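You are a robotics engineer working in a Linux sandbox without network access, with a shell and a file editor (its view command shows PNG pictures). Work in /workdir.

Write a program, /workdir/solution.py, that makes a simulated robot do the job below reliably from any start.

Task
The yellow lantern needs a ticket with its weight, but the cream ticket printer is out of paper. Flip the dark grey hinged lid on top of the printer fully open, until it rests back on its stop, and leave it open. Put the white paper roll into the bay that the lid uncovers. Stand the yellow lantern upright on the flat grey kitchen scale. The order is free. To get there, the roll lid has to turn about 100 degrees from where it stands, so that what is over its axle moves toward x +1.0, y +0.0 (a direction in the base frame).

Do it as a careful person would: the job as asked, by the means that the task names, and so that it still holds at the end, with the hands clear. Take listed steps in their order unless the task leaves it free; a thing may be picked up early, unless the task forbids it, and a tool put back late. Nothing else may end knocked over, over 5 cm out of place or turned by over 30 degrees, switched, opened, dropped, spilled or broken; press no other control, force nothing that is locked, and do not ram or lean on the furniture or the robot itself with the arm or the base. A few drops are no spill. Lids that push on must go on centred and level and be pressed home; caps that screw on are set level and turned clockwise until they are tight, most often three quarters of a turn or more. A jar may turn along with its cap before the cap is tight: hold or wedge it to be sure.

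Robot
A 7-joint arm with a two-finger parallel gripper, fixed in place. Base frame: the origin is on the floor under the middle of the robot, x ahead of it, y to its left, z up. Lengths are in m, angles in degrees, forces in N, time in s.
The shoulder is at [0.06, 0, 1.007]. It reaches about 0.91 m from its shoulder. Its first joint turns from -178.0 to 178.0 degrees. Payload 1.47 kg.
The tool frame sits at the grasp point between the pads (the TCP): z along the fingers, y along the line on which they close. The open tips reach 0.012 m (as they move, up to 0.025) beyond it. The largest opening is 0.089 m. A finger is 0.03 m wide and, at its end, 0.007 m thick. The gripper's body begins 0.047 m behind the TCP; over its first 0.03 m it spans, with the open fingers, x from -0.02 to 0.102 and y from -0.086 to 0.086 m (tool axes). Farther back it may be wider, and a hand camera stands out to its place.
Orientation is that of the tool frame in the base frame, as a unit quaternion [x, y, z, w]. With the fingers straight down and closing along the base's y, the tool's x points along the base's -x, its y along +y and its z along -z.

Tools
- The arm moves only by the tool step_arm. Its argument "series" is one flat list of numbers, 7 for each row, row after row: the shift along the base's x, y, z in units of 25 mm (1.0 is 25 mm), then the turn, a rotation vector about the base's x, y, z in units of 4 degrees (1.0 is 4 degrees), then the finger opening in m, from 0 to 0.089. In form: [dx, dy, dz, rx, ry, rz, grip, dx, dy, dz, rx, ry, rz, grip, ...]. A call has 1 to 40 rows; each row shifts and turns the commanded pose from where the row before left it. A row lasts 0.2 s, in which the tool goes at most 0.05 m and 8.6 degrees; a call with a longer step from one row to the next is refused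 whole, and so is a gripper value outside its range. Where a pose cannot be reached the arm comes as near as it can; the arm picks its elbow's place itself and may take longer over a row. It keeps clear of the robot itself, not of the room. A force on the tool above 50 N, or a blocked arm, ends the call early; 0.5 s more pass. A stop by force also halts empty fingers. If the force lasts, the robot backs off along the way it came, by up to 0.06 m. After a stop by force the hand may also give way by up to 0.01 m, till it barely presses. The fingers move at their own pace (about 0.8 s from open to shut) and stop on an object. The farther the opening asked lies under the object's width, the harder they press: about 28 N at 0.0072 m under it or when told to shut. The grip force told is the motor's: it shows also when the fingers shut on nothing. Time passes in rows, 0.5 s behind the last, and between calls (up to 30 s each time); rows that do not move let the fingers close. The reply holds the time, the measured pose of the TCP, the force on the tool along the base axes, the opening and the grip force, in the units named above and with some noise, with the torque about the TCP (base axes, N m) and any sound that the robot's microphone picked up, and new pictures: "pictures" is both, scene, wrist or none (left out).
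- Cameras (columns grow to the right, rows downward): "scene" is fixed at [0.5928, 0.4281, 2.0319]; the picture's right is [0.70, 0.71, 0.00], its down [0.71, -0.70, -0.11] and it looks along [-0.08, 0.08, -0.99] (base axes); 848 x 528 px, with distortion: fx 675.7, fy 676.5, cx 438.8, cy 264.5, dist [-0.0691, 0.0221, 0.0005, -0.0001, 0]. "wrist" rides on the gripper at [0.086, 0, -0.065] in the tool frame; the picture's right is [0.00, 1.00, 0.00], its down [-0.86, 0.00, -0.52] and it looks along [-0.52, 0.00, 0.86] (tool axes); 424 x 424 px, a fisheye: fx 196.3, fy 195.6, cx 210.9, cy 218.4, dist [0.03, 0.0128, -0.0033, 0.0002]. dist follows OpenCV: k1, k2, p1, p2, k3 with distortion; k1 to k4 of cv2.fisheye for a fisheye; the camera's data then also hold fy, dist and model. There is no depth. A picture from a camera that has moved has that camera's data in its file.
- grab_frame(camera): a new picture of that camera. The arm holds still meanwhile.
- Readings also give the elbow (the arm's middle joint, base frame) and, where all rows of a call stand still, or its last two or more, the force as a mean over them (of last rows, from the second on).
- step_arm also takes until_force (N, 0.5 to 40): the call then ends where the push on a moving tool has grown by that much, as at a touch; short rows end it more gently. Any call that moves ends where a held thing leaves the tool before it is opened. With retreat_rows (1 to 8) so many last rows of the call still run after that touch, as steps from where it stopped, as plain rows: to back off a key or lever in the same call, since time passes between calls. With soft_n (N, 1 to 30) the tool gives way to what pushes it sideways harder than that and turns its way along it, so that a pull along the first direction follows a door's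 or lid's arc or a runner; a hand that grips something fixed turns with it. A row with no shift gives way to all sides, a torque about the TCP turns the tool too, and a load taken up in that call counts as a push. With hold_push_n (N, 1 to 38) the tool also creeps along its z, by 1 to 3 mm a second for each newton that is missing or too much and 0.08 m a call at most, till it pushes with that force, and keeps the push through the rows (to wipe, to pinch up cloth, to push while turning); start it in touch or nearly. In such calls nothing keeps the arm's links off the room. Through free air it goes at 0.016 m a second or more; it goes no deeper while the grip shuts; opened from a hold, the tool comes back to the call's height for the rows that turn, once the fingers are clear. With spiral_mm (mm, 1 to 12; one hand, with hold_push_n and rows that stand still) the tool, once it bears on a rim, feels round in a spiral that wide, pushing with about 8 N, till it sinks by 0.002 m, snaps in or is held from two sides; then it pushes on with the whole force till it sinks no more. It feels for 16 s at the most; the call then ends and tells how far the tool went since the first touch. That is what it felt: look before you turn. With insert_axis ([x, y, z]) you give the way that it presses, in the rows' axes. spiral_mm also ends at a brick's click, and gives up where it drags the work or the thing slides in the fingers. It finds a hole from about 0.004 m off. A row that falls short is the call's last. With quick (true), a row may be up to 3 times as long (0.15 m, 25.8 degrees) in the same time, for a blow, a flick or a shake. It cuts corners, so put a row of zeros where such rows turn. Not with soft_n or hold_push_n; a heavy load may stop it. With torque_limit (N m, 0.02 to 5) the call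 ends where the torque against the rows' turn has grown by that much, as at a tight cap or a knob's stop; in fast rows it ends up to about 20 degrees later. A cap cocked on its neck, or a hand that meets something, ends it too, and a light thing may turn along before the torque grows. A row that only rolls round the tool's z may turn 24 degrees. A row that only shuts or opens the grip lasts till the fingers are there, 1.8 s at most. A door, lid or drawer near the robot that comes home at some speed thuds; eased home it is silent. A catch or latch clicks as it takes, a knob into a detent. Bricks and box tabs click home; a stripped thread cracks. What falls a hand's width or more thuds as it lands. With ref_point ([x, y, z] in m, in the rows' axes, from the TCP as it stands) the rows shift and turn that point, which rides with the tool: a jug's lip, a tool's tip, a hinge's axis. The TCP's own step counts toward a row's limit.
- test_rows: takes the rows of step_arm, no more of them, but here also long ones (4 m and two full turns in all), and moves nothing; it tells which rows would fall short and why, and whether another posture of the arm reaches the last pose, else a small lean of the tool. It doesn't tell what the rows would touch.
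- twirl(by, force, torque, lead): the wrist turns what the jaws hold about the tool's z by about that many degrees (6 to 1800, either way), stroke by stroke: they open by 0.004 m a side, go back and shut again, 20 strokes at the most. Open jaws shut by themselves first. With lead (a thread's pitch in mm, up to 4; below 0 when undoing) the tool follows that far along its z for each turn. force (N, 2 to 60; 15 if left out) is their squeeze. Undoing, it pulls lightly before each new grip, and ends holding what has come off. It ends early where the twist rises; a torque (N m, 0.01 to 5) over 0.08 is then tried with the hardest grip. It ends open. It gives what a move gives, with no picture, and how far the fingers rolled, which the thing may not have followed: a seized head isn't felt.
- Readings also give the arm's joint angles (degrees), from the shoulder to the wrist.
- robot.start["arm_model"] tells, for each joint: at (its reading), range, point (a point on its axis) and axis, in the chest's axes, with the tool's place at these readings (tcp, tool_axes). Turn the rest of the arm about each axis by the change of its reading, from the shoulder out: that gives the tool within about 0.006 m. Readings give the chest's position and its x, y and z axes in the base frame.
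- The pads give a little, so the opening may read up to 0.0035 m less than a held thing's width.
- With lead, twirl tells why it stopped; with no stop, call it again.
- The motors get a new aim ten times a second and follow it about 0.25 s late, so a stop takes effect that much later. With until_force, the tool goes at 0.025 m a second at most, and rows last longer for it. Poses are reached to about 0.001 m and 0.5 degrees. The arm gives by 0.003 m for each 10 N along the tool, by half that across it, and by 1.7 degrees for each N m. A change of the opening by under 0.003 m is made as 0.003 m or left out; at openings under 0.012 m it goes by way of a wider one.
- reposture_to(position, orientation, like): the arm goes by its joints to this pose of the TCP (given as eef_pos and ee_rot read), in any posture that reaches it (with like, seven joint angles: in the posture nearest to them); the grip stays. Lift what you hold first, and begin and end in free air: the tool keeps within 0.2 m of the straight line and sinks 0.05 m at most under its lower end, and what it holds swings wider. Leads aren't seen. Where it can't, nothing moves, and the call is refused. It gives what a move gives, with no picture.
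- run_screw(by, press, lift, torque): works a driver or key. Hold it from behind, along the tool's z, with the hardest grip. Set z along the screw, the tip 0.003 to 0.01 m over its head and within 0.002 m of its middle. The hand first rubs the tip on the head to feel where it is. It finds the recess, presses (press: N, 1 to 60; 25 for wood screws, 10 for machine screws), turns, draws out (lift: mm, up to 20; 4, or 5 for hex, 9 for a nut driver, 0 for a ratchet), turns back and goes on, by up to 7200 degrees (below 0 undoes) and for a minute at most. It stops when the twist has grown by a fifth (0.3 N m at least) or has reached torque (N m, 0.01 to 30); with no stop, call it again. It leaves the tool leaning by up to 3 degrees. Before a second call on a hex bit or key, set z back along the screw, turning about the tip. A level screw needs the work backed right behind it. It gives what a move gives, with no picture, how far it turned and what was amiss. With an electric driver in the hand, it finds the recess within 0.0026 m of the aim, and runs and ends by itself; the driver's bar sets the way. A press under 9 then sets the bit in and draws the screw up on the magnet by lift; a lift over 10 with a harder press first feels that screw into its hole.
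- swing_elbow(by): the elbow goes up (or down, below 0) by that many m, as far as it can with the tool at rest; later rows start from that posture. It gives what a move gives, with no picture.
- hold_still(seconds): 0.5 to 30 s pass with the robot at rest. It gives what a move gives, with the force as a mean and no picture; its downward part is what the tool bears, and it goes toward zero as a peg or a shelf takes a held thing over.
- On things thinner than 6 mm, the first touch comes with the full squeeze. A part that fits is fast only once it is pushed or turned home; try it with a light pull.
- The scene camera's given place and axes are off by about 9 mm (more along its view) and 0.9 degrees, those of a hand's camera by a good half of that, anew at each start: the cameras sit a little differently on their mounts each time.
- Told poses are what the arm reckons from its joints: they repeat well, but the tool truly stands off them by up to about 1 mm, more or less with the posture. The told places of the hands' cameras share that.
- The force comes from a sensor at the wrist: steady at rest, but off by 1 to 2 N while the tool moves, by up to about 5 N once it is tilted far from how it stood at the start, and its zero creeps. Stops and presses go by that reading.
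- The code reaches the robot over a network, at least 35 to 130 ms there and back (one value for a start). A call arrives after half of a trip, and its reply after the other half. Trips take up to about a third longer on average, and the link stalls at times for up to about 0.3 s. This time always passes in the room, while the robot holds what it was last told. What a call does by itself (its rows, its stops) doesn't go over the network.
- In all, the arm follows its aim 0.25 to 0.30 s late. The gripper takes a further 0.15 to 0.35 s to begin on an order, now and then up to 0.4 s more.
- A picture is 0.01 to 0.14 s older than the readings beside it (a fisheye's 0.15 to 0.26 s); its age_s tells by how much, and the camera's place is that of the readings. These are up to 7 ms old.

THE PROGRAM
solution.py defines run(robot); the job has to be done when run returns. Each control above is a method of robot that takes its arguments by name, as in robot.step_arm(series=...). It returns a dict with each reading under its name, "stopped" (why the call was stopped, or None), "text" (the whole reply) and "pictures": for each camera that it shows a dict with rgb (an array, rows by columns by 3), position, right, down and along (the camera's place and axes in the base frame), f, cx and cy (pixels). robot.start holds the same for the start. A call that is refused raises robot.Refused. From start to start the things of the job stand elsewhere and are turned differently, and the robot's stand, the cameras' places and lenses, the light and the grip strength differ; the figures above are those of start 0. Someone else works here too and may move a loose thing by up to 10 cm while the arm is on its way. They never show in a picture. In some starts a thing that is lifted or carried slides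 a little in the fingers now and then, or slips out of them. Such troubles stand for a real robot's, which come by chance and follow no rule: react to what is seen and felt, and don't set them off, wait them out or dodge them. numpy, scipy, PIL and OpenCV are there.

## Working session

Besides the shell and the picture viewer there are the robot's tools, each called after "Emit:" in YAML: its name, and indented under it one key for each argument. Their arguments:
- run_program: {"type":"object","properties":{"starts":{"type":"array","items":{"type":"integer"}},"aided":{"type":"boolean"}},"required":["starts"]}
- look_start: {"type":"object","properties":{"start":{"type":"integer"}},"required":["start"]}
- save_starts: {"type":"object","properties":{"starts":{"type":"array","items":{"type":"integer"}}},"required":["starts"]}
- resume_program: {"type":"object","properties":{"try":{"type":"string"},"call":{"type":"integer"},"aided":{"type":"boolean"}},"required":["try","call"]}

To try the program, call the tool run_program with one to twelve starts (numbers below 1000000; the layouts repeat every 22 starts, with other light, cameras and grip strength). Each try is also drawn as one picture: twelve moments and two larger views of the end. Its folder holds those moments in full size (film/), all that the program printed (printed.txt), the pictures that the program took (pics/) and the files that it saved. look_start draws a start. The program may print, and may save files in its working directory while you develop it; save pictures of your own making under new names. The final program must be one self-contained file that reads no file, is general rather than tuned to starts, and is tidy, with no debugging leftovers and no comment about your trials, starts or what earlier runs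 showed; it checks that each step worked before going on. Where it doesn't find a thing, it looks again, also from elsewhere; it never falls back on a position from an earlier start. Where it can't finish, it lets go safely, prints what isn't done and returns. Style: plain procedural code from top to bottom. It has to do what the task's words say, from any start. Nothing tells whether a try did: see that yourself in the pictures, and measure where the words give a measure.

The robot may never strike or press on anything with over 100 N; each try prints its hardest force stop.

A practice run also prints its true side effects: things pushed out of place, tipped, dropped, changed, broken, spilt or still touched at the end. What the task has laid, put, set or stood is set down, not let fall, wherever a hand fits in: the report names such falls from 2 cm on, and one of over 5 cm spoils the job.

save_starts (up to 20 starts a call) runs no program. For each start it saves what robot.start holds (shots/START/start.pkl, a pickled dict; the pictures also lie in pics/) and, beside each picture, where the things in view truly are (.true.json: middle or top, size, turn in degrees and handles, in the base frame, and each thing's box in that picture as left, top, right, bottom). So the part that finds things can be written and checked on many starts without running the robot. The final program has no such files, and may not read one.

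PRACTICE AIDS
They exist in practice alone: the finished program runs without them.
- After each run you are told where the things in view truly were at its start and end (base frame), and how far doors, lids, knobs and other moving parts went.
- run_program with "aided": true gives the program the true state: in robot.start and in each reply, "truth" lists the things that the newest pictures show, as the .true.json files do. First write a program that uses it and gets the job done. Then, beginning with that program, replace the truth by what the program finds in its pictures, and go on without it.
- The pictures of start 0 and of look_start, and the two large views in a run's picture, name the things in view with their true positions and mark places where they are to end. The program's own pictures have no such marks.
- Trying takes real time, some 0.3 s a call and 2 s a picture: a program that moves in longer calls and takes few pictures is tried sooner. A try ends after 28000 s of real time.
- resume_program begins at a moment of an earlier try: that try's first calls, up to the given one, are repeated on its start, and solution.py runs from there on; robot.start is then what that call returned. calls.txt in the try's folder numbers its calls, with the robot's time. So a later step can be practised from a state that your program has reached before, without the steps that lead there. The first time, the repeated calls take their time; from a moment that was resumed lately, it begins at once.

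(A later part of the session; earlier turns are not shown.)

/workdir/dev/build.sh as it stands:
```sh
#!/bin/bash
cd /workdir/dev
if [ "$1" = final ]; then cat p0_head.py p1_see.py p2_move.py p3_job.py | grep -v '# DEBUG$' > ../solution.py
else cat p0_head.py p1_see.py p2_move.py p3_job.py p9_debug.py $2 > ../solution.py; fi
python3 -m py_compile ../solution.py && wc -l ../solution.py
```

```bash
cd /workdir/dev && cat p3_job.py
```

```text
# ---------------------------------------------------------------- looking round

def find_room(job):
    """Finds the printer roughly, and with it the counter and what stands round it."""
    reply = job["robot"].start
    for _ in range(3):
        for camera in ("scene", "wrist"):
            job["room"] = find_printer(make_view(reply["pictures"][camera]), [0.45, 0.0], 0.7, range(0, 360, 4))
            if job["room"] is not None:
                job["printer"] = job["room"]
                return True
        inward = turn("z", bearing(job, job["pose"])) @ [-0.03, 0.0, 0.05]
        follow(job, [job["pose"] + np.r_[inward, 0.0, 0.0]], until_force=8.0)
        reply = job["robot"].step_arm(series=[0.0] * 6 + [job["grip"]], pictures="both")
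    return False


def lookout(job, index):
    *place, tilt = LOOKOUTS[index]
    point = to_base(job["room"], place)
    return pose_at(point, bearing(job, point), tilt)


def get_ready(job):
    """Leaves the shelves, turns the camera to the far side of the hand and calibrates it."""
    robot, pose = job["robot"], job["pose"]
    pictures = [robot.start["pictures"]["wrist"]]
    x, y, z = to_local(job["room"], pose[:3])
    away = np.r_[to_base(job["room"], [min(x, -0.46), y, z]), pose[3:]]
    free = to_base(job["room"], [-0.47, -0.05, max(z, 0.36)])
    follow(job, [away] + sweep(job, away, np.r_[free, away[3] + bearing(job, free) - bearing(job, away), away[4]]))
    pictures.append(robot.grab_frame(camera="wrist")["pictures"]["wrist"])
    goal = lookout(job, 0)
    try:
        take_readings(job, robot.reposture_to(position=goal[:3].tolist(), like=[goal[3], -15, 0, 100, 0, 70, 0],
                                              orientation=Rotation.from_matrix(tool_axes(*goal[3:])).as_quat().tolist()))
        aim_where_it_is(job)
    except robot.Refused:
        travel(job, goal, goal[2])
    reply = robot.step_arm(series=[0.0] * 6 + [job["grip"]], pictures="wrist")
    take_readings(job, reply)
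    LOG.append(dict(name="cal", tag="cal", pictures=pictures + [reply["pictures"]["wrist"]], job={k: job[k] for k in ("position", "axes", "width")}))  # DEBUG
    job["offset"] = camera_offset(job, pictures + [reply["pictures"]["wrist"]])


def survey(job, sight):
    """Looks from one lookout after the other until sight(view) finds something."""
    for index in range(len(LOOKOUTS)):
        job["grip"] = WIDE_OPEN
        travel(job, lookout(job, index), COUNTER_Z + 0.2)
        found = sight(look(job))
        if found is not None:
            return found
    return None


def update_printer(job, view):
    printer = find_printer(view, to_base(job["printer"], DECK_MIDDLE), 0.12, job["printer"][3] + np.arange(-30, 31, 3))
    if printer is not None:
        job["printer"] = printer
    return printer


def update_scale(job, view):
    scale = find_scale(job, view)
    if scale is not None:
        job["scale"] = scale
    return scale


def roll_anywhere(job, view):
    return find_roll(job, view, to_base(job["room"], [-0.35, 0.08, 0.0]), 0.3)


def face_printer(job):
    """Looks at the printer from its front and finds it anew. Gives the view, or None."""
    job["grip"] = WIDE_OPEN
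    for x, y, z, heading, tilt in ((-0.21, 0.0, 0.2, 5.0, 45.0), (-0.25, 0.02, 0.23, 10.0, 42.0), (-0.3, 0.0, 0.28, 20.0, 35.0)):
        travel(job, pose_at(to_base(job["printer"], [x, y, z]), job["printer"][3] + heading, tilt), COUNTER_Z + 0.2)
        view = look(job)
        if update_printer(job, view) is not None:
            return view
    return None


# ---------------------------------------------------------------- picking and placing

def pick_up(job, thing, sight, grasps, width, others):
    """Goes down to the thing in stages, finding it anew at each, and grips it. Gives it as last seen, or None."""
    stage = 0
    for _ in range(14):
        if stage == 0:
            follow(job, [at_height(job["pose"], max(job["pose"][2], thing[2] + 0.17))])
            grasp = best_grasp(job, grasps(thing), others)
            if grasp is None or not travel(job, raised(grasp, STAGES[0]), COUNTER_Z + 0.18):
                return None
        else:
            grasp = min(grasps(thing), key=lambda new: abs(wrap(new[0][3] - grasp[3])) + abs(new[0][4] - grasp[4]))[0]
            if not follow(job, [at_height(grasp, job["pose"][2]), raised(grasp, STAGES[stage])], until_force=5.0):
                return None
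        seen = sight(look(job), thing)
        last = stage == len(STAGES) - 1
        if seen is None and not last:
            return None
        moved = 0.0 if seen is None else np.linalg.norm(seen[:2] - thing[:2])
        note("stage", stage, moved)  # DEBUG
        if moved > (0.005 if last else 0.015):
            thing, stage = seen, 0
        elif not last:
            thing, stage = seen, stage + 1
        else:
            set_grip(job, width - 0.012)
            return thing if holds(job, width) else None
    return None


def let_go(job, opening, back=0.0):
    """Opens the fingers and takes the hand off, first back along them and then up."""
    set_grip(job, opening)
    away = backed(job["pose"], back)
    follow(job, [away, at_height(away, max(away[2], COUNTER_Z + 0.16))], until_force=8.0)


def give_up_hold(job):
    """Sets down what the hand may still hold, on the counter in front of the printer, and takes the hand off."""
    if job["squeeze"] > 8.0 and job["width"] > 0.055:
        travel(job, pose_at(to_base(job["printer"], [-0.36, 0.03, 0.13]), *job["pose"][3:]), job["pose"][2])
        touch_down(job, COUNTER_Z + 0.04)
    let_go(job, min(WIDE_OPEN, job["width"] + 0.02))


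# ---------------------------------------------------------------- the lantern

def lean_toward(lantern, heading):
    up = lantern_axes(lantern)[:, 2] @ turn("z", heading)
    return np.degrees(np.arctan2(up[0], up[2]))


def lantern_grasps(lantern):
    """Grasps across the eaves from which the lantern can be stood upright."""
    axes, grasps = lantern_axes(lantern), []
    for normal in (axes[:, 0], axes[:, 1], -axes[:, 0], -axes[:, 1]):
        heading = np.degrees(np.arctan2(normal[0], -normal[1]))
        for standing_tilt in (40.0, 52.0, 65.0):
            tilt = standing_tilt - lean_toward(lantern, heading)
            if abs(normal[2]) < 0.35 and -32.0 < tilt < 66.0:
                pose = pose_at(lantern[:3] + EAVES_Z * axes[:, 2], heading, tilt, (0.0, 0.0, 0.003))
                grasps.append((pose, ((standing_tilt - 40.0) / 15.0) ** 2 + (normal[2] / 0.1) ** 2))
    return grasps


def study_lantern(job, middle):
    """Finds how the lantern leans or lies, from three sides."""
    blobs = []
    for side in (-75.0, 180.0, 75.0):
        point = middle + turn("z", bearing(job, middle) + side) @ [0.09, 0.0, 0.0] - turn("z", bearing(job, middle)) @ [0.04, 0.0, 0.0]
        travel(job, pose_at(np.r_[point[:2], COUNTER_Z + 0.21], bearing(job, point), 38.0), COUNTER_Z + 0.21)
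        near = [blob for blob in yellow_blobs(job, look(job)) if np.linalg.norm(blob["middle"] - middle) < 0.08]
        blobs += sorted(near, key=lambda blob: np.linalg.norm(blob["middle"] - middle))[:1]
    if len(blobs) < 2:
        return None
    middle = np.mean([blob["middle"] for blob in blobs], axis=0)
    fits = [fit_lantern(blobs, lantern_near(middle, yaw, lean), np.array([0.05, 0.05, 0.02, 40.0, 25.0, 8.0]))
            for yaw in range(0, 360, 30) for lean in (10.0, 85.0)]
    lantern, miss = min(fits, key=lambda fit: fit[1])
    note("studied", miss * 1000, lantern)  # DEBUG
    return lantern if miss < 0.005 else None


def locate_lantern(job, view):
    if job["scale"] is None or not still_there(view, [scale_corners()], job["scale"], GREYER):
        update_scale(job, view)
    job["roll"] = roll_anywhere(job, view)
    lantern = find_lantern(job, view)
    if lantern is not None:
        grounds = {ground_under(job, corner) for corner in lantern_corners(lantern)[:8]} - {None}
        if len(grounds) == 1:
            return lantern
    for blob in yellow_blobs(job, view):
        lantern = study_lantern(job, blob["middle"])
        if lantern is not None:
            return lantern
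    return None


def is_on_pan(job, lantern):
    x, y, z = to_local(job["scale"], lantern[:3]) - PAN
    return is_upright(lantern) and max(abs(x), abs(y)) < 0.025 and abs(z) < 0.008


def put_on_scale(job, tilt, others):
    """Carries the held lantern to the scale and sets it down with the tool at this tilt."""
    doubted = None
    for _ in range(4):
        pan = to_base(job["scale"], PAN)
        before = pose_at(pan - turn("z", bearing(job, pan)) @ [0.17, 0.0, 0.0], bearing(job, pan), tilt)
        if not carry(job, low_path(job, before, EAVES_Z, (0.035, 0.068), others), LANTERN_WIDTH):
            return False
        if update_scale(job, look(job)) is None:
            continue
        pan = to_base(job["scale"], PAN)
        goal = pose_at(pan + [0.0, 0.0, EAVES_Z], bearing(job, pan), tilt, (0.0, 0.0, 0.003))
        if not carry(job, [at_height(goal, max(job["pose"][2], goal[2] + 0.022)), raised(goal, 0.022)], LANTERN_WIDTH):
            return False
        confirmed = doubted is not None and np.linalg.norm(pan - doubted) < 0.008
        if confirmed or still_there(look(job), [scale_corners()], job["scale"], GREYER):
            if not touch_down(job, goal[2] - 0.008) or not holds(job, LANTERN_WIDTH):
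                return False
            note("set down", job["position"][2] - goal[2])  # DEBUG
            let_go(job, WIDE_OPEN, back=0.1)
            return True
        doubted = pan
    return False


def stand_lantern(job):
    for attempt in range(6):
        lantern = survey(job, lambda view: locate_lantern(job, view))
        if lantern is None or (job["scale"] is None and survey(job, lambda view: update_scale(job, view)) is None):
            return False
        job["lantern"] = lantern
        if is_on_pan(job, lantern) or attempt == 5:
            return is_on_pan(job, lantern)
        others = [] if job["roll"] is None else [(job["roll"][:3] + [0.0, 0.0, 0.025], 0.045)]
        lantern = pick_up(job, lantern, lambda view, last: find_lantern(job, view, last), lantern_grasps, LANTERN_WIDTH, others)
        if lantern is None or not put_on_scale(job, job["pose"][4] + lean_toward(lantern, job["pose"][3]), others):
            give_up_hold(job)


# ---------------------------------------------------------------- the lid

def raise_lid(job, angle):
    """Pinches the lid's tab from both sides and swings the lid half open."""
    printer, corner = job["printer"], (-0.015, 0.0, 0.022)      # the fingers' lowest corner
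    angle = 0.0 if angle < 8.0 else angle
    pinch = pose_at(to_base(printer, on_lid([-0.132, 0.0, DECK_Z + 0.003], angle)), printer[3], 35.0, corner)
    job["grip"] = TAB_WIDTH + 0.015
    if not follow(job, [raised(pinch, 0.042)]):
        return
    if angle == 0.0 and not still_there(look(job), lid_parts(0.0), printer, DARKER) and not job["tab doubted"]:
        job["tab doubted"] = True
        return
    if not follow(job, [raised(pinch, 0.009 if angle == 0.0 else 0.0)], until_force=4.0):
        return
    if angle == 0.0:
        if not touch_down(job, pinch[2] - 0.012) or job["position"][2] > pinch[2] + 0.003:
            return
        note("deck", job["position"][2] - pinch[2])  # DEBUG
        follow(job, [raised(job["pose"], 0.003)])
    set_grip(job, TAB_WIDTH - 0.009)
    if holds(job, TAB_WIDTH):
        pivot = np.array([-0.127, 0.0, 0.095])
        spot = (to_base(printer, on_lid(pivot, angle)) - job["pose"][:3]) @ job["aim"]
        follow(job, [pose_at(to_base(printer, on_lid(pivot + [0.0015 * (step - angle) / 50.0, 0.0, 0.0], step)), printer[3], 35.0, spot)
                     for step in np.linspace(angle, 56.0, 15)[1:]])
    set_grip(job, TAB_WIDTH + 0.013)
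    follow(job, [backed(job["pose"], 0.03)])


def push_lid(job, force):
    """Pushes the half-open lid back with the shut fingers. True if it was felt to come against its stop."""
    printer, tip = job["printer"], (0.015, 0.0, 0.025)

    def under_lid(angle):
        return pose_at(to_base(printer, on_lid([-0.105, 0.0, 0.087], angle)), printer[3] + 10.0, 62.0, tip)

    set_grip(job, 0.0)
    before = pose_at(to_base(printer, [-0.155, 0.0, 0.145]), printer[3] + 10.0, 62.0, tip)
    stopped = False
    if follow(job, [before] + [under_lid(angle) for angle in range(32, 93, 4)], step=0.015):
        stopped = not follow(job, [under_lid(angle) for angle in range(93, 109)], until_force=force)
    x, _, z = to_local(printer, job["position"] + job["axes"] @ tip) - HINGE
    note("pushed", stopped, np.degrees(np.arctan2(z, -x)), job["force"])  # DEBUG
    follow(job, [backed(job["pose"], 0.06)])
    return stopped and np.degrees(np.arctan2(z, -x)) > LID_STOP - 5.0


def open_lid(job):
    for attempt in range(7):
        view = face_printer(job)
        if view is None:
            return False
        angle = lid_angle(view, job["printer"])
        if angle is not None and angle > LID_STOP - (5.0 if job["stop felt"] else 1.5):
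            return True
        if attempt == 6:
            return False
        if angle is not None and angle < 38.0:
            raise_lid(job, angle)
        else:
            job["stop felt"] = push_lid(job, min(2.5 + 0.5 * attempt, 5.0))


# ---------------------------------------------------------------- the roll

def roll_grasps(job, roll):
    """Grasps near the top: across a standing roll, by the ends of a lying one."""
    headings = roll[3] + np.array([-90.0, 90.0]) if roll[4] else bearing(job, roll) + np.arange(-90.0, 91.0, 10.0)
    return [(pose_at(roll[:3] + [0.0, 0.0, ROLL_GRASP_Z], heading, 35.0), 0.0) for heading in headings]


def put_in_bay(job, width, others):
    """Carries the held roll to the printer and sets it down on the floor of the bay."""
    doubted = None
    for _ in range(4):
        before = pose_at(to_base(job["printer"], [-0.325, 0.0, 0.0]), job["printer"][3] + 15.0, 35.0)
        if job["pose"][2] > COUNTER_Z + 0.17:
            path = [at_height(before, job["pose"][2])]
        else:
            path = low_path(job, before, ROLL_GRASP_Z, (0.033, 0.044), others)
        if not carry(job, path, width):
            return False
        update_printer(job, look(job))
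        printer = job["printer"]
        goal = pose_at(to_base(printer, BAY + [-0.004, 0.0, ROLL_GRASP_Z]), printer[3] + 4.0, 35.0)
        front = pose_at(to_base(printer, [-0.28, 0.0, 0.18]), *goal[3:])
        if not carry(job, [front, at_height(goal, front[2])], width):
            return False
        confirmed = doubted is not None and np.linalg.norm(goal[:3] - doubted[:3]) < 0.006
        if confirmed or still_there(look(job), lid_parts(LID_STOP), printer, DARKER):
            if carry(job, [raised(goal, 0.025)], width, until_force=4.0) and touch_down(job, goal[2] - 0.01) and holds(job, width):
                note("set down", job["position"][2] - goal[2])  # DEBUG
                let_go(job, width + 0.009)
                return True
            if not carry(job, [at_height(job["pose"], front[2])], width):
                return False
        doubted = goal
    return False


def load_roll(job):
    for attempt in range(6):
        view = face_printer(job)
        if view is None:
            return False
        roll = find_roll(job, view, to_base(job["printer"], DECK_MIDDLE), 0.15)
        if roll is None and bright_share(view, job["printer"], BAY_FLOOR) > 0.15:
            return True
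        if roll is None:
            roll = survey(job, lambda view: roll_anywhere(job, view))
        if roll is None or attempt == 5:
            return False
        width = ROLL_HEIGHT if roll[4] else ROLL_WIDTH
        others = [] if job["lantern"] is None else [(lantern_middle(job["lantern"]), 0.08)]
        roll = pick_up(job, roll, lambda view, last: find_roll(job, view, last, 0.12), lambda roll: roll_grasps(job, roll), width, others)
        if roll is None or not put_in_bay(job, width, others):
            give_up_hold(job)


# ---------------------------------------------------------------- the job

def run(robot):
    job = {"robot": robot, "grip": WIDE_OPEN, "scale": None, "lantern": None, "roll": None, "stop felt": False, "tab doubted": False,
           "shoulder": np.array(robot.start["chest position"]) + robot.start["arm_model"]["point"][1]}
    take_readings(job, robot.start)
    aim_where_it_is(job)
    if not find_room(job):
        print("Nothing is done: the printer was not found.")
        return
    get_ready(job)
    if survey(job, lambda view: update_printer(job, view)) is not None:
        job["room"] = job["printer"]
    hook(job, "ready")  # DEBUG

    # The second round only looks, unless something has come undone.
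    for _ in range(2):
        lantern_done = stand_lantern(job)
        lid_done = open_lid(job)
        roll_done = lid_done and load_roll(job)
    travel(job, lookout(job, 0), COUNTER_Z + 0.2)

    for done, step in ((lantern_done, "the lantern on the scale"), (lid_done, "the lid fully open"), (roll_done, "the roll in the bay")):
        print("Done:" if done else "Not done:", step)
```

```bash
cd /workdir/dev && ./build.sh debug && cat t.py | head -60 && ls ../runs
```

```text
1045 ../solution.py
import sys;sys.path.insert(0,'/workdir/dev')
import common as C,numpy as np,cv2,pickle,time,glob
np.set_printoptions(precision=4,suppress=True,linewidth=200)
for _f in ('p0_head','p1_see','p2_move','p3_job'): exec(open(f'/workdir/dev/{_f}.py').read())
def note(*a): print('  ',*[round(float(x),3) if isinstance(x,(float,np.floating)) else x for x in a],end=';')
def truth_frame(t):
    l=C.get(t,'roll lid');yaw=np.degrees(np.arctan2(l['axis'][1],l['axis'][0]))-90
    f=np.r_[l['pivot'][:2],0.9,yaw];f[:3]=to_base(f,[0,0.0025,0]);return f
def draw(view,rgb,parts,sc=3,im=None,col=(0,0,255)):
    if im is None: im=(255*(cv2.resize(np.ascontiguousarray(rgb[:,:,::-1]),None,fx=sc,fy=sc,interpolation=cv2.INTER_CUBIC)/255.)**0.7).astype(np.uint8)
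    for p in parts:
        pl,_=outline(view,p,3.0)
        for u,v in (project(view,pl@p)+0.5)*sc-0.5: cv2.circle(im,(int(u*16),int(v*16)),16,col,-1,cv2.LINE_AA,4)
    return im
def tile(ims,cols,f='/workdir/dev/a.png'):
    ims=list(ims)
    while len(ims)%cols: ims.append(ims[0]*0)
    cv2.imwrite(f,np.vstack([np.hstack(ims[i:i+cols]) for i in range(0,len(ims),cols)]))
def jv(c): return c['job'],wrist_view(c['job'],c)
003_start12
004_start12
005_start12
006_start0
006_start1
006_start3
006_start9
007_start14
007_start3
008_start0
008_start14
```

Emit:
run_program:
  starts: [1,2,3,4,5,6]
  aided: true

```text
start 1: the program ran to its end; ended at 196 s after 104 calls; force stops 0; side effects: none; picture: runs/009_start1/film.png
truly, at the start (base frame, m): roll lid middle [0.758, -0.134, 0.99], turned to -0.0 degrees (shut 0.0, open 100.0); ticket paper roll middle [0.503, -0.064, 0.93], turned -11.0 degrees; yellow tealight lantern middle [0.511, 0.311, 0.967], turned 121.0 degrees; kitchen scale pan top [0.805, 0.214, 0.918], turned -135.0 degrees; clear key middle [0.667, -0.066, 0.992], slid to -0.0 (shut 0.0, open 0.003); olive cockroach spray can middle [0.279, -0.347, 1.215], turned -153.0 degrees; print key middle [0.699, -0.034, 0.992], slid to -0.0 (shut 0.0, open 0.003)
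truly, at the end (base frame, m): roll lid middle [0.816, -0.192, 1.056], turned to 100.0 degrees (shut 0.0, open 100.0); ticket paper roll middle [0.759, -0.135, 0.942], turned -97.0 degrees; yellow tealight lantern middle [0.804, 0.214, 0.985], turned 106.0 degrees; kitchen scale pan top [0.805, 0.214, 0.918], turned -135.0 degrees; clear key middle [0.668, -0.067, 0.992], slid to -0.0 (shut 0.0, open 0.003); print key middle [0.7, -0.035, 0.992], slid to -0.0 (shut 0.0, open 0.003); printer power switch middle [0.781, 0.046, 0.991], slid to 0.0 (shut 0.0, open 0.012); kitchen scale tare button middle [0.692, 0.248, 0.919], slid to -0.0 (shut 0.0, open 0.002); price ticket printer middle [0.751, -0.044, 1.017], turned -135.0 degrees; olive cockroach spray can middle [0.647, -0.23, 1.017], turned -135.0 degrees; kitchen scale middle [0.792, 0.226, 0.909], turned -135.0 degrees; top ticket cabinet drawer middle [0.62, 0.158, 0.779], slid to 0.0 (shut 0.0, open 0.475)
truly, parts that move: roll lid turns from 0 (shut) to 100 (open) degrees: -0 at the start, -0 to 100 on the way, 100 at the end; clear key slides from 0 (shut) to 3 (open) mm: -0 at the start, -0 to -0 on the way, -0 at the end; print key slides from 0 (shut) to 3 (open) mm: -0 at the start, -0 to -0 on the way, -0 at the end; printer power switch slides from 0 (shut) to 12 (open) mm: 0 at the start, 0 to 0 on the way, 0 at the end; kitchen scale tare button slides from 0 (shut) to 2 (open) mm: -0 at the start, -0 to -0 on the way, -0 at the end; top ticket cabinet drawer slides from 0 (shut) to 475 (open) mm: 0 at the start, 0 to 0 on the way, 0 at the end; second ticket cabinet drawer slides from 0 (shut) to 475 (open) mm: 0 at the start, 0 to 0 on the way, 0 at the end; test box door turns from 0 (shut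) to 115 (open) degrees: 0 at the start, 0 to 0 on the way, 0 at the end
Done: the lantern on the scale
Done: the lid fully open
Done: the roll in the bay

start 2: the program ran to its end; ended at 165 s after 82 calls; force stops 0; side effects: none; picture: runs/009_start2/film.png
truly, at the start (base frame, m): roll lid middle [0.793, -0.169, 0.99], turned to -0.0 degrees (shut 0.0, open 100.0); ticket paper roll middle [0.603, -0.16, 0.93], turned 66.0 degrees; yellow tealight lantern middle [0.581, 0.119, 0.967], turned 174.0 degrees; kitchen scale pan top [0.84, 0.178, 0.918], turned -135.0 degrees; olive cockroach spray can middle [0.315, -0.382, 1.215], turned -153.0 degrees; solar wall light box middle [0.255, -0.388, 1.523], turned -135.0 degrees; olive cockroach spray can middle [0.324, -0.458, 1.215], turned -133.0 degrees; solar wall light box middle [0.394, -0.377, 1.523], turned -135.0 degrees; solar wall light box middle [0.294, -0.426, 1.523], turned -136.0 degrees; solar wall light box middle [0.434, -0.413, 1.523], turned -134.0 degrees; olive cockroach spray can middle [0.47, -0.478, 1.215], turned -151.0 degrees; olive cockroach spray can middle [0.333, -0.526, 1.215], turned -148.0 degrees; olive cockroach spray can middle [0.281, -0.542, 1.215], turned -148.0 degrees; olive cockroach spray can middle [0.43, -0.519, 1.215], turned -124.0 degrees; solar wall light box middle [0.47, -0.454, 1.523], turned -136.0 degrees; olive cockroach spray can middle [0.196, -0.555, 1.215], turned -101.0 degrees
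truly, at the end (base frame, m): roll lid middle [0.852, -0.23, 1.056], turned to 100.0 degrees (shut 0.0, open 100.0); ticket paper roll middle [0.795, -0.17, 0.942], turned 22.0 degrees; printer roll bay top [0.801, -0.173, 0.912], turned -135.0 degrees; yellow tealight lantern middle [0.84, 0.179, 0.985], turned -167.0 degrees; kitchen scale pan top [0.84, 0.178, 0.918], turned -135.0 degrees; clear key middle [0.703, -0.105, 0.992], slid to -0.0 (shut 0.0, open 0.003); print key middle [0.735, -0.074, 0.992], slid to -0.0 (shut 0.0, open 0.003); printer power switch middle [0.816, 0.008, 0.991], slid to 0.0 (shut 0.0, open 0.012); kitchen scale tare button middle [0.728, 0.213, 0.919], slid to -0.0 (shut 0.0, open 0.002); price ticket printer middle [0.786, -0.082, 1.017], turned -135.0 degrees; olive cockroach spray can middle [0.682, -0.265, 1.017], turned -135.0 degrees; kitchen scale middle [0.827, 0.191, 0.909], turned -135.0 degrees
truly, parts that move: roll lid turns from 0 (shut) to 100 (open) degrees: -0 at the start, -0 to 100 on the way, 100 at the end; clear key slides from 0 (shut) to 3 (open) mm: -0 at the start, -0 to -0 on the way, -0 at the end; print key slides from 0 (shut) to 3 (open) mm: -0 at the start, -0 to -0 on the way, -0 at the end; printer power switch slides from 0 (shut) to 12 (open) mm: 0 at the start, 0 to 0 on the way, 0 at the end; kitchen scale tare button slides from 0 (shut) to 2 (open) mm: -0 at the start, -0 to -0 on the way, -0 at the end; test box door turns from 0 (shut) to 115 (open) degrees: 0 at the start, 0 to 0 on the way, 0 at the end
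Done: the lantern on the scale
Done: the lid fully open
Done: the roll in the bay

start 3: the program ran to its end; ended at 190 s after 95 calls; force stops 0; side effects: none; picture: runs/009_start3/film.png
truly, at the start (base frame, m): roll lid middle [0.793, -0.169, 0.99], turned to -0.0 degrees (shut 0.0, open 100.0); ticket paper roll middle [0.527, 0.039, 0.93], turned -14.0 degrees; yellow tealight lantern middle [0.417, 0.127, 0.967], turned -4.0 degrees; kitchen scale pan top [0.84, 0.178, 0.918], turned -135.0 degrees; olive cockroach spray can middle [0.315, -0.382, 1.215], turned -153.0 degrees; solar wall light box middle [0.255, -0.388, 1.523], turned -135.0 degrees; olive cockroach spray can middle [0.324, -0.458, 1.215], turned -133.0 degrees; solar wall light box middle [0.294, -0.426, 1.523], turned -136.0 degrees; solar wall light box middle [0.394, -0.377, 1.523], turned -135.0 degrees; olive cockroach spray can middle [0.333, -0.526, 1.215], turned -148.0 degrees; olive cockroach spray can middle [0.281, -0.542, 1.215], turned -148.0 degrees; olive cockroach spray can middle [0.196, -0.555, 1.215], turned -101.0 degrees; solar wall light box middle [0.434, -0.413, 1.523], turned -134.0 degrees; olive cockroach spray can middle [0.144, -0.566, 1.215], turned -171.0 degrees; olive cockroach spray can middle [0.244, -0.581, 1.215], turned -118.0 degrees; olive cockroach spray can middle [0.47, -0.478, 1.215], turned -151.0 degrees
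truly, at the end (base frame, m): roll lid middle [0.852, -0.228, 1.056], turned to 100.0 degrees (shut 0.0, open 100.0); ticket paper roll middle [0.795, -0.17, 0.942], turned -59.0 degrees; yellow tealight lantern middle [0.839, 0.18, 0.985], turned 13.0 degrees; kitchen scale pan top [0.84, 0.178, 0.918], turned -135.0 degrees; clear key middle [0.704, -0.105, 0.992], slid to -0.0 (shut 0.0, open 0.003); print key middle [0.735, -0.073, 0.992], slid to -0.0 (shut 0.0, open 0.003); printer power switch middle [0.816, 0.009, 0.991], slid to 0.0 (shut 0.0, open 0.012); kitchen scale tare button middle [0.728, 0.213, 0.919], slid to -0.0 (shut 0.0, open 0.002); price ticket printer middle [0.787, -0.081, 1.017], turned -135.0 degrees; olive cockroach spray can middle [0.682, -0.265, 1.017], turned -135.0 degrees; kitchen scale middle [0.827, 0.191, 0.909], turned -135.0 degrees
truly, parts that move: roll lid turns from 0 (shut) to 100 (open) degrees: -0 at the start, -0 to 100 on the way, 100 at the end; clear key slides from 0 (shut) to 3 (open) mm: -0 at the start, -0 to -0 on the way, -0 at the end; print key slides from 0 (shut) to 3 (open) mm: -0 at the start, -0 to -0 on the way, -0 at the end; printer power switch slides from 0 (shut) to 12 (open) mm: -0 at the start, -0 to -0 on the way, 0 at the end; kitchen scale tare button slides from 0 (shut) to 2 (open) mm: -0 at the start, -0 to -0 on the way, -0 at the end; test box door turns from 0 (shut) to 115 (open) degrees: 0 at the start, 0 to 0 on the way, 0 at the end
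Done: the lantern on the scale
Done: the lid fully open
Done: the roll in the bay

start 4: the program ran to its end; ended at 250 s after 140 calls; force stops 0; side effects: none; picture: runs/009_start4/film.png
truly, at the start (base frame, m): roll lid middle [0.793, -0.169, 0.99], turned to -0.0 degrees (shut 0.0, open 100.0); ticket paper roll middle [0.543, -0.14, 0.93], turned -134.0 degrees; yellow tealight lantern middle [0.652, 0.276, 0.967], turned -31.0 degrees; kitchen scale pan top [0.84, 0.178, 0.918], turned -135.0 degrees; olive cockroach spray can middle [0.315, -0.382, 1.215], turned -153.0 degrees; olive cockroach spray can middle [0.324, -0.458, 1.215], turned -133.0 degrees; solar wall light box middle [0.394, -0.377, 1.523], turned -135.0 degrees; olive cockroach spray can middle [0.47, -0.478, 1.215], turned -151.0 degrees; solar wall light box middle [0.434, -0.413, 1.523], turned -134.0 degrees; olive cockroach spray can middle [0.333, -0.526, 1.215], turned -148.0 degrees; olive cockroach spray can middle [0.43, -0.519, 1.215], turned -124.0 degrees; olive cockroach spray can middle [0.281, -0.542, 1.215], turned -148.0 degrees
truly, at the end (base frame, m): roll lid middle [0.852, -0.228, 1.056], turned to 100.0 degrees (shut 0.0, open 100.0); ticket paper roll middle [0.795, -0.169, 0.942], turned -166.0 degrees; yellow tealight lantern middle [0.843, 0.181, 0.985], turned -77.0 degrees; kitchen scale pan top [0.84, 0.178, 0.918], turned -135.0 degrees; clear key middle [0.704, -0.103, 0.992], slid to -0.0 (shut 0.0, open 0.003); print key middle [0.735, -0.072, 0.992], slid to -0.0 (shut 0.0, open 0.003); printer power switch middle [0.817, 0.01, 0.991], slid to 0.0 (shut 0.0, open 0.012); kitchen scale tare button middle [0.728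, 0.213, 0.919], slid to -0.0 (shut 0.0, open 0.002); price ticket printer middle [0.787, -0.08, 1.017], turned -135.0 degrees; olive cockroach spray can middle [0.682, -0.265, 1.017], turned -135.0 degrees; kitchen scale middle [0.827, 0.191, 0.909], turned -135.0 degrees
truly, parts that move: roll lid turns from 0 (shut) to 100 (open) degrees: -0 at the start, -0 to 100 on the way, 100 at the end; clear key slides from 0 (shut) to 3 (open) mm: -0 at the start, -0 to -0 on the way, -0 at the end; print key slides from 0 (shut) to 3 (open) mm: -0 at the start, -0 to -0 on the way, -0 at the end; printer power switch slides from 0 (shut) to 12 (open) mm: 0 at the start, 0 to 0 on the way, 0 at the end; kitchen scale tare button slides from 0 (shut) to 2 (open) mm: -0 at the start, -0 to -0 on the way, -0 at the end; test box door turns from 0 (shut) to 115 (open) degrees: 0 at the start, 0 to 0 on the way, 0 at the end
Done: the lantern on the scale
Done: the lid fully open
Done: the roll in the bay

start 5: the program ran to its end; ended at 157 s after 82 calls; force stops 0; side effects: none; picture: runs/009_start5/film.png
truly, at the start (base frame, m): roll lid middle [0.793, -0.169, 0.99], turned to -0.0 degrees (shut 0.0, open 100.0); ticket paper roll middle [0.508, -0.026, 0.93], turned -132.0 degrees; yellow tealight lantern middle [0.592, 0.172, 0.967], turned 123.0 degrees; kitchen scale pan top [0.84, 0.178, 0.918], turned -135.0 degrees; olive cockroach spray can middle [0.315, -0.382, 1.215], turned -153.0 degrees; olive cockroach spray can middle [0.324, -0.458, 1.215], turned -133.0 degrees; solar wall light box middle [0.255, -0.388, 1.523], turned -135.0 degrees; solar wall light box middle [0.394, -0.377, 1.523], turned -135.0 degrees;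 solar wall light box middle [0.294, -0.426, 1.523], turned -136.0 degrees; solar wall light box middle [0.434, -0.413, 1.523], turned -134.0 degrees; olive cockroach spray can middle [0.47, -0.478, 1.215], turned -151.0 degrees; olive cockroach spray can middle [0.333, -0.526, 1.215], turned -148.0 degrees; olive cockroach spray can middle [0.43, -0.519, 1.215], turned -124.0 degrees; olive cockroach spray can middle [0.281, -0.542, 1.215], turned -148.0 degrees; solar wall light box middle [0.47, -0.454, 1.523], turned -136.0 degrees
truly, at the end (base frame, m): roll lid middle [0.851, -0.229, 1.056], turned to 100.0 degrees (shut 0.0, open 100.0); ticket paper roll middle [0.796, -0.172, 0.942], turned -166.0 degrees; printer roll bay top [0.8, -0.173, 0.912], turned -135.0 degrees; yellow tealight lantern middle [0.84, 0.179, 0.985], turned 103.0 degrees; kitchen scale pan top [0.84, 0.178, 0.918], turned -135.0 degrees; clear key middle [0.703, -0.105, 0.992], slid to -0.0 (shut 0.0, open 0.003); print key middle [0.735, -0.073, 0.992], slid to -0.0 (shut 0.0, open 0.003); printer power switch middle [0.816, 0.009, 0.991], slid to 0.0 (shut 0.0, open 0.012); kitchen scale tare button middle [0.728, 0.213, 0.919], slid to -0.0 (shut 0.0, open 0.002); price ticket printer middle [0.786, -0.082, 1.017], turned -135.0 degrees; olive cockroach spray can middle [0.682, -0.265, 1.017], turned -135.0 degrees; kitchen scale middle [0.827, 0.191, 0.909], turned -135.0 degrees
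truly, parts that move: roll lid turns from 0 (shut) to 100 (open) degrees: -0 at the start, -0 to 100 on the way, 100 at the end; clear key slides from 0 (shut) to 3 (open) mm: -0 at the start, -0 to -0 on the way, -0 at the end; print key slides from 0 (shut) to 3 (open) mm: -0 at the start, -0 to -0 on the way, -0 at the end; printer power switch slides from 0 (shut) to 12 (open) mm: 0 at the start, 0 to 0 on the way, 0 at the end; kitchen scale tare button slides from 0 (shut) to 2 (open) mm: -0 at the start, -0 to -0 on the way, -0 at the end; test box door turns from 0 (shut) to 115 (open) degrees: 0 at the start, 0 to 0 on the way, 0 at the end
Done: the lantern on the scale
Done: the lid fully open
Done: the roll in the bay

start 6: the program ran to its end; ended at 163 s after 82 calls; force stops 0; side effects: none; picture: runs/009_start6/film.png
truly, at the start (base frame, m): roll lid middle [0.793, -0.098, 0.99], turned to -0.0 degrees (shut 0.0, open 100.0); ticket paper roll middle [0.571, -0.083, 0.93], turned 70.0 degrees; yellow tealight lantern middle [0.643, 0.147, 0.967], turned 14.0 degrees; kitchen scale pan top [0.84, 0.249, 0.918], turned -135.0 degrees
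truly, at the end (base frame, m): roll lid middle [0.85, -0.158, 1.056], turned to 100.0 degrees (shut 0.0, open 100.0); ticket paper roll middle [0.793, -0.098, 0.942], turned 38.0 degrees; yellow tealight lantern middle [0.84, 0.25, 0.985], turned 18.0 degrees; kitchen scale pan top [0.84, 0.249, 0.918], turned -135.0 degrees; clear key middle [0.703, -0.032, 0.992], slid to -0.0 (shut 0.0, open 0.003); print key middle [0.734, -0.001, 0.992], slid to -0.0 (shut 0.0, open 0.003); printer power switch middle [0.816, 0.08, 0.991], slid to 0.0 (shut 0.0, open 0.012); kitchen scale tare button middle [0.728, 0.284, 0.919], slid to -0.0 (shut 0.0, open 0.002); price ticket printer middle [0.786, -0.01, 1.017], turned -135.0 degrees; olive cockroach spray can middle [0.682, -0.194, 1.017], turned -135.0 degrees; kitchen scale middle [0.827, 0.262, 0.909], turned -135.0 degrees
truly, parts that move: roll lid turns from 0 (shut) to 100 (open) degrees: -0 at the start, -0 to 100 on the way, 100 at the end; clear key slides from 0 (shut) to 3 (open) mm: -0 at the start, -0 to -0 on the way, -0 at the end; print key slides from 0 (shut) to 3 (open) mm: -0 at the start, -0 to -0 on the way, -0 at the end; printer power switch slides from 0 (shut) to 12 (open) mm: 0 at the start, 0 to 0 on the way, 0 at the end; kitchen scale tare button slides from 0 (shut) to 2 (open) mm: -0 at the start, -0 to -0 on the way, -0 at the end; top ticket cabinet drawer slides from 0 (shut) to 475 (open) mm: 0 at the start, 0 to 0 on the way, 0 at the end; second ticket cabinet drawer slides from 0 (shut) to 475 (open) mm: 0 at the start, 0 to 0 on the way, 0 at the end; test box door turns from 0 (shut) to 115 (open) degrees: 0 at the start, 0 to 0 on the way, 0 at the end
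Done: the lantern on the scale
Done: the lid fully open
Done: the roll in the bay
```

```bash
cd /workdir; for s in 1 2 3 4 5 6; do echo == $s; grep -E "offset|STOP|SHORT|set down|deck|pushed|out of reach|studied|lying|path" runs/009_start$s/dbg.txt | cut -c1-170; done
```

```text
== 1
   offset [-0.0064  0.0008  0.0031  0.2302] 0.6068
   path 0.04 0.0
   STOP stopped in row 15: the force on the tool changed by as much as was asked; the commanded pose now lies on the row's line, as far along as the tool got [-2.3, 1.1, 
   SHORT [0.0004 0.0002 0.0078] 
   STOP stopped in row 4: the force on the tool changed by as much as was asked; the commanded pose now lies on the row's line, as far along as the tool got [-2.5, 0.9, 2
   SHORT [-0.0003  0.      0.0078] 
   set down -0.0002
   STOP stopped in row 10: the force on the tool changed by as much as was asked; the commanded pose now lies on the row's line, as far along as the tool got [0.6, -0.9, 
   SHORT [ 0.0002 -0.0002  0.0095] 
   STOP stopped in row 3: the force on the tool changed by as much as was asked; the commanded pose now lies on the row's line, as far along as the tool got [0.1, -0.7, 2
   SHORT [0.     0.0002 0.0096] 
   deck -0.0024
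   STOP stopped in row 11: the force on the tool changed by as much as was asked; the commanded pose now lies on the row's line, as far along as the tool got [-1.5, -0.1,
   SHORT [-0.0084  0.0083  0.0029] 
   pushed True 100.3107 [-1.5 -0.1  3.1]
   path 0.04 0.0
   STOP stopped in row 6: the held thing left the tool; the commanded pose is now the measured one [0.0, -0.7, 1.8] 0.0515 0.0
   SHORT [-0.1405  0.1434  0.0015] 
   path 0.04 0.0
   STOP stopped in row 16: the force on the tool changed by as much as was asked; the commanded pose now lies on the row's line, as far along as the tool got [-0.1, -1.1,
   SHORT [0.0006 0.0004 0.0097] 
   STOP stopped in row 4: the force on the tool changed by as much as was asked; the commanded pose now lies on the row's line, as far along as the tool got [-0.1, -1.1, 
   SHORT [0.     0.     0.0093] 
   set down -0.0007
   lying roll 0.6188 [np.float64(0.4318181818181818), np.float64(0.42857142857142855)]
   lying roll 0.6014 [np.float64(0.2857142857142857), np.float64(0.2857142857142857)]
== 2
   offset [-0.0009  0.0001  0.0066  0.1418] 0.6148
   path 0.04 0.0
   STOP stopped in row 13: the force on the tool changed by as much as was asked; the commanded pose now lies on the row's line, as far along as the tool got [-0.2, 0.3, 
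   SHORT [-0.0009  0.0004  0.0112] 
   STOP stopped in row 3: the force on the tool changed by as much as was asked; the commanded pose now lies on the row's line, as far along as the tool got [0.3, 0.2, 0.
   SHORT [-0.0003 -0.0002  0.0112] 
   set down 0.0032
   STOP stopped in row 8: the force on the tool changed by as much as was asked; the commanded pose now lies on the row's line, as far along as the tool got [0.1, -0.1, 0
   SHORT [0.0004 0.0001 0.0093] 
   STOP stopped in row 3: the force on the tool changed by as much as was asked; the commanded pose now lies on the row's line, as far along as the tool got [-0.1, 0.1, 1
   SHORT [0.     0.0001 0.0093] 
   deck -0.0027
   STOP stopped in row 11: the force on the tool changed by as much as was asked; the commanded pose now lies on the row's line, as far along as the tool got [0.3, 0.1, 0
   SHORT [-0.0086  0.0081  0.0035] 
   pushed True 100.2149 [0.3 0.1 0.3]
   path 0.04 0.05
   STOP stopped in row 16: the force on the tool changed by as much as was asked; the commanded pose now lies on the row's line, as far along as the tool got [0.4, -0.1, 
   SHORT [-0.      0.0001  0.0103] 
   STOP stopped in row 4: the force on the tool changed by as much as was asked; the commanded pose now lies on the row's line, as far along as the tool got [0.1, 0.3, 0.
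   SHORT [0.     0.0001 0.0103] 
   set down 0.0003
   lying roll 0.625 [np.float64(0.5384615384615384), np.float64(0.4594594594594595)]
   lying roll 0.6155 [np.float64(0.4090909090909091), np.float64(0.40476190476190477)]
== 3
   SHORT [-0.0117 -0.0458 -0.0018] t: 6.2
   offset [-0.0049  0.001  -0.0075 -0.1312] 0.6881
   STOP stopped in row 3: the force on the tool changed by as much as was asked; the commanded pose now lies on the row's line, as far along as the tool got [-0.5, -0.2, 
   SHORT [0.0004 0.0005 0.0029] 
   path 0.04 0.05
   STOP stopped in row 14: the force on the tool changed by as much as was asked; the commanded pose now lies on the row's line, as far along as the tool got [0.2, 0.3, 1
   SHORT [ 0.0001 -0.0004  0.0105] 
   STOP stopped in row 4: the force on the tool changed by as much as was asked; the commanded pose now lies on the row's line, as far along as the tool got [-0.3, 0.4, 1
   SHORT [-0.0002  0.0003  0.0103] 
   set down 0.0023
   STOP stopped in row 11: the force on the tool changed by as much as was asked; the commanded pose now lies on the row's line, as far along as the tool got [-0.5, 0.6, 
   SHORT [-0.0011  0.0003  0.0074] 
   STOP stopped in row 3: the force on the tool changed by as much as was asked; the commanded pose now lies on the row's line, as far along as the tool got [-0.7, 0.5, 1
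   SHORT [0.0001 0.0002 0.0074] 
   deck -0.0046
   STOP stopped in row 11: the force on the tool changed by as much as was asked; the commanded pose now lies on the row's line, as far along as the tool got [-0.5, 1.2, 
   SHORT [-0.0089  0.0089  0.0025] 
   pushed True 99.8983 [-0.5  1.2  1.9]
   path 0.04 0.0
   STOP stopped in row 16: the force on the tool changed by as much as was asked; the commanded pose now lies on the row's line, as far along as the tool got [-0.2, 0.8, 
   SHORT [ 0.0004 -0.0003  0.0102] 
   STOP stopped in row 4: the force on the tool changed by as much as was asked; the commanded pose now lies on the row's line, as far along as the tool got [0.1, 0.6, 1.
   SHORT [0.0001 0.0001 0.0101] 
   set down 0.0001
   lying roll 0.6206 [np.float64(0.4090909090909091), np.float64(0.42857142857142855)]
   lying roll 0.6152 [np.float64(0.6153846153846154), np.float64(0.3888888888888889)]
   lying roll 0.6024 [np.float64(0.30952380952380953), np.float64(0.38095238095238093)]
== 4
   offset [-0.0022 -0.0009 -0.0015 -0.0592] 0.7297
   path 0.04 0.0
   STOP stopped in row 14: the force on the tool changed by as much as was asked; the commanded pose now lies on the row's line, as far along as the tool got [3.0, 0.2, 0
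   SHORT [0.0005 0.     0.0113] 
   STOP stopped in row 3: the force on the tool changed by as much as was asked; the commanded pose now lies on the row's line, as far along as the tool got [2.8, 0.2, 1.
   SHORT [-0.0002 -0.0001  0.0112] 
   set down 0.0032
   STOP stopped in row 10: the force on the tool changed by as much as was asked; the commanded pose now lies on the row's line, as far along as the tool got [1.6, -0.2, 
   SHORT [0.0002 0.0005 0.0085] 
   STOP stopped in row 3: the force on the tool changed by as much as was asked; the commanded pose now lies on the row's line, as far along as the tool got [1.4, 0.0, 1.
   SHORT [0.     0.     0.0085] 
   deck -0.0035
   STOP stopped in row 10: the force on the tool changed by as much as was asked; the commanded pose now lies on the row's line, as far along as the tool got [2.8, 0.8, 1
   SHORT [-0.01    0.0087  0.0026] 
   pushed True 99.5506 [2.8 0.8 1.2]
   path 0.04 0.0
   STOP stopped in row 9: the held thing left the tool; the commanded pose is now the measured one [2.1, 0.2, 0.6] 0.0521 0.0
   SHORT [-0.0185 -0.0558  0.0008] 
   path 0.04 0.0
   STOP stopped in row 5: the held thing left the tool; the commanded pose is now the measured one [1.9, 0.0, 0.7] 0.0521 0.1
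   SHORT [-0.0325 -0.0893 -0.0011] 
   path 0.04 0.0
   STOP stopped in row 6: the held thing left the tool; the commanded pose is now the measured one [2.2, -0.5, 0.1] 0.0521 0.0
   SHORT [-0.0267 -0.0732 -0.0008] 
   path 0.04 0.0
   STOP stopped in row 7: the force on the tool changed by as much as was asked; the commanded pose now lies on the row's line, as far along as the tool got [2.2, 0.4, 1.
   SHORT [ 0.0007 -0.0003  0.0281] 
   STOP stopped in row 4: the force on the tool changed by as much as was asked; the commanded pose now lies on the row's line, as far along as the tool got [1.9, 0.0, 1.
   SHORT [0.     0.     0.0281] 
   set down 0.0181
   lying roll 0.6121 [np.float64(0.4090909090909091), np.float64(0.38095238095238093)]
   lying roll 0.6037 [np.float64(0.5384615384615384), np.float64(0.3611111111111111)]
== 5
   offset [ 0.0007 -0.0004 -0.0036  0.2501] 0.7
   path 0.04 0.0
   STOP stopped in row 15: the force on the tool changed by as much as was asked; the commanded pose now lies on the row's line, as far along as the tool got [0.1, -0.3, 
   SHORT [ 0.0003 -0.0003  0.0091] 
   STOP stopped in row 4: the force on the tool changed by as much as was asked; the commanded pose now lies on the row's line, as far along as the tool got [-0.4, -0.4, 
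   SHORT [-0.0002  0.      0.009 ] 
   set down 0.001
   STOP stopped in row 10: the force on the tool changed by as much as was asked; the commanded pose now lies on the row's line, as far along as the tool got [0.1, -0.5, 
   SHORT [-0.0002 -0.0004  0.0087] 
   STOP stopped in row 3: the force on the tool changed by as much as was asked; the commanded pose now lies on the row's line, as far along as the tool got [0.3, -0.7, -
   SHORT [-0.0001  0.0001  0.0087] 
   deck -0.0033
   STOP stopped in row 11: the force on the tool changed by as much as was asked; the commanded pose now lies on the row's line, as far along as the tool got [-0.6, -0.9,
   SHORT [-0.0087  0.0093  0.0033] 
   pushed True 99.7751 [-0.6 -0.9 -3.1]
   path 0.04 0.0
   STOP stopped in row 16: the force on the tool changed by as much as was asked; the commanded pose now lies on the row's line, as far along as the tool got [0.4, -0.8, 
   SHORT [ 0.0002 -0.0003  0.0107] 
   STOP stopped in row 4: the force on the tool changed by as much as was asked; the commanded pose now lies on the row's line, as far along as the tool got [0.2, -0.6, -
   SHORT [0.     0.     0.0107] 
   set down 0.0007
   lying roll 0.623 [np.float64(0.5128205128205128), np.float64(0.3055555555555556)]
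   lying roll 0.6108 [np.float64(0.45454545454545453), np.float64(0.38095238095238093)]
== 6
   offset [-0.0011 -0.0036 -0.0039  0.2084] 0.6667
   path 0.04 0.0
   STOP stopped in row 13: the force on the tool changed by as much as was asked; the commanded pose now lies on the row's line, as far along as the tool got [0.5, 0.1, 0
   SHORT [0.0005 0.0003 0.0114] 
   STOP stopped in row 4: the force on the tool changed by as much as was asked; the commanded pose now lies on the row's line, as far along as the tool got [0.3, -0.1, 0
   SHORT [ 0.     -0.0003  0.0112] 
   set down 0.0032
   STOP stopped in row 10: the force on the tool changed by as much as was asked; the commanded pose now lies on the row's line, as far along as the tool got [-0.2, -0.1,
   SHORT [-0.0003  0.0007  0.0087] 
   STOP stopped in row 4: the force on the tool changed by as much as was asked; the commanded pose now lies on the row's line, as far along as the tool got [-0.1, -0.3, 
   SHORT [0.0001 0.0002 0.0086] 
   deck -0.0034
   STOP stopped in row 11: the force on the tool changed by as much as was asked; the commanded pose now lies on the row's line, as far along as the tool got [0.7, 0.6, 0
   SHORT [-0.0093  0.0086  0.0031] 
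   pushed True 99.8088 [0.7 0.6 0.4]
   path 0.04 0.05
   STOP stopped in row 16: the force on the tool changed by as much as was asked; the commanded pose now lies on the row's line, as far along as the tool got [0.7, -0.1, 
   SHORT [0.0011 0.0002 0.0099] 
   STOP stopped in row 4: the force on the tool changed by as much as was asked; the commanded pose now lies on the row's line, as far along as the tool got [0.2, 0.0, 1.
   SHORT [-0.0001  0.0001  0.0099] 
   set down -0.0001
   lying roll 0.6114 [np.float64(0.45454545454545453), np.float64(0.40476190476190477)]
   lying roll 0.6069 [np.float64(0.5641025641025641), np.float64(0.43243243243243246)]
```

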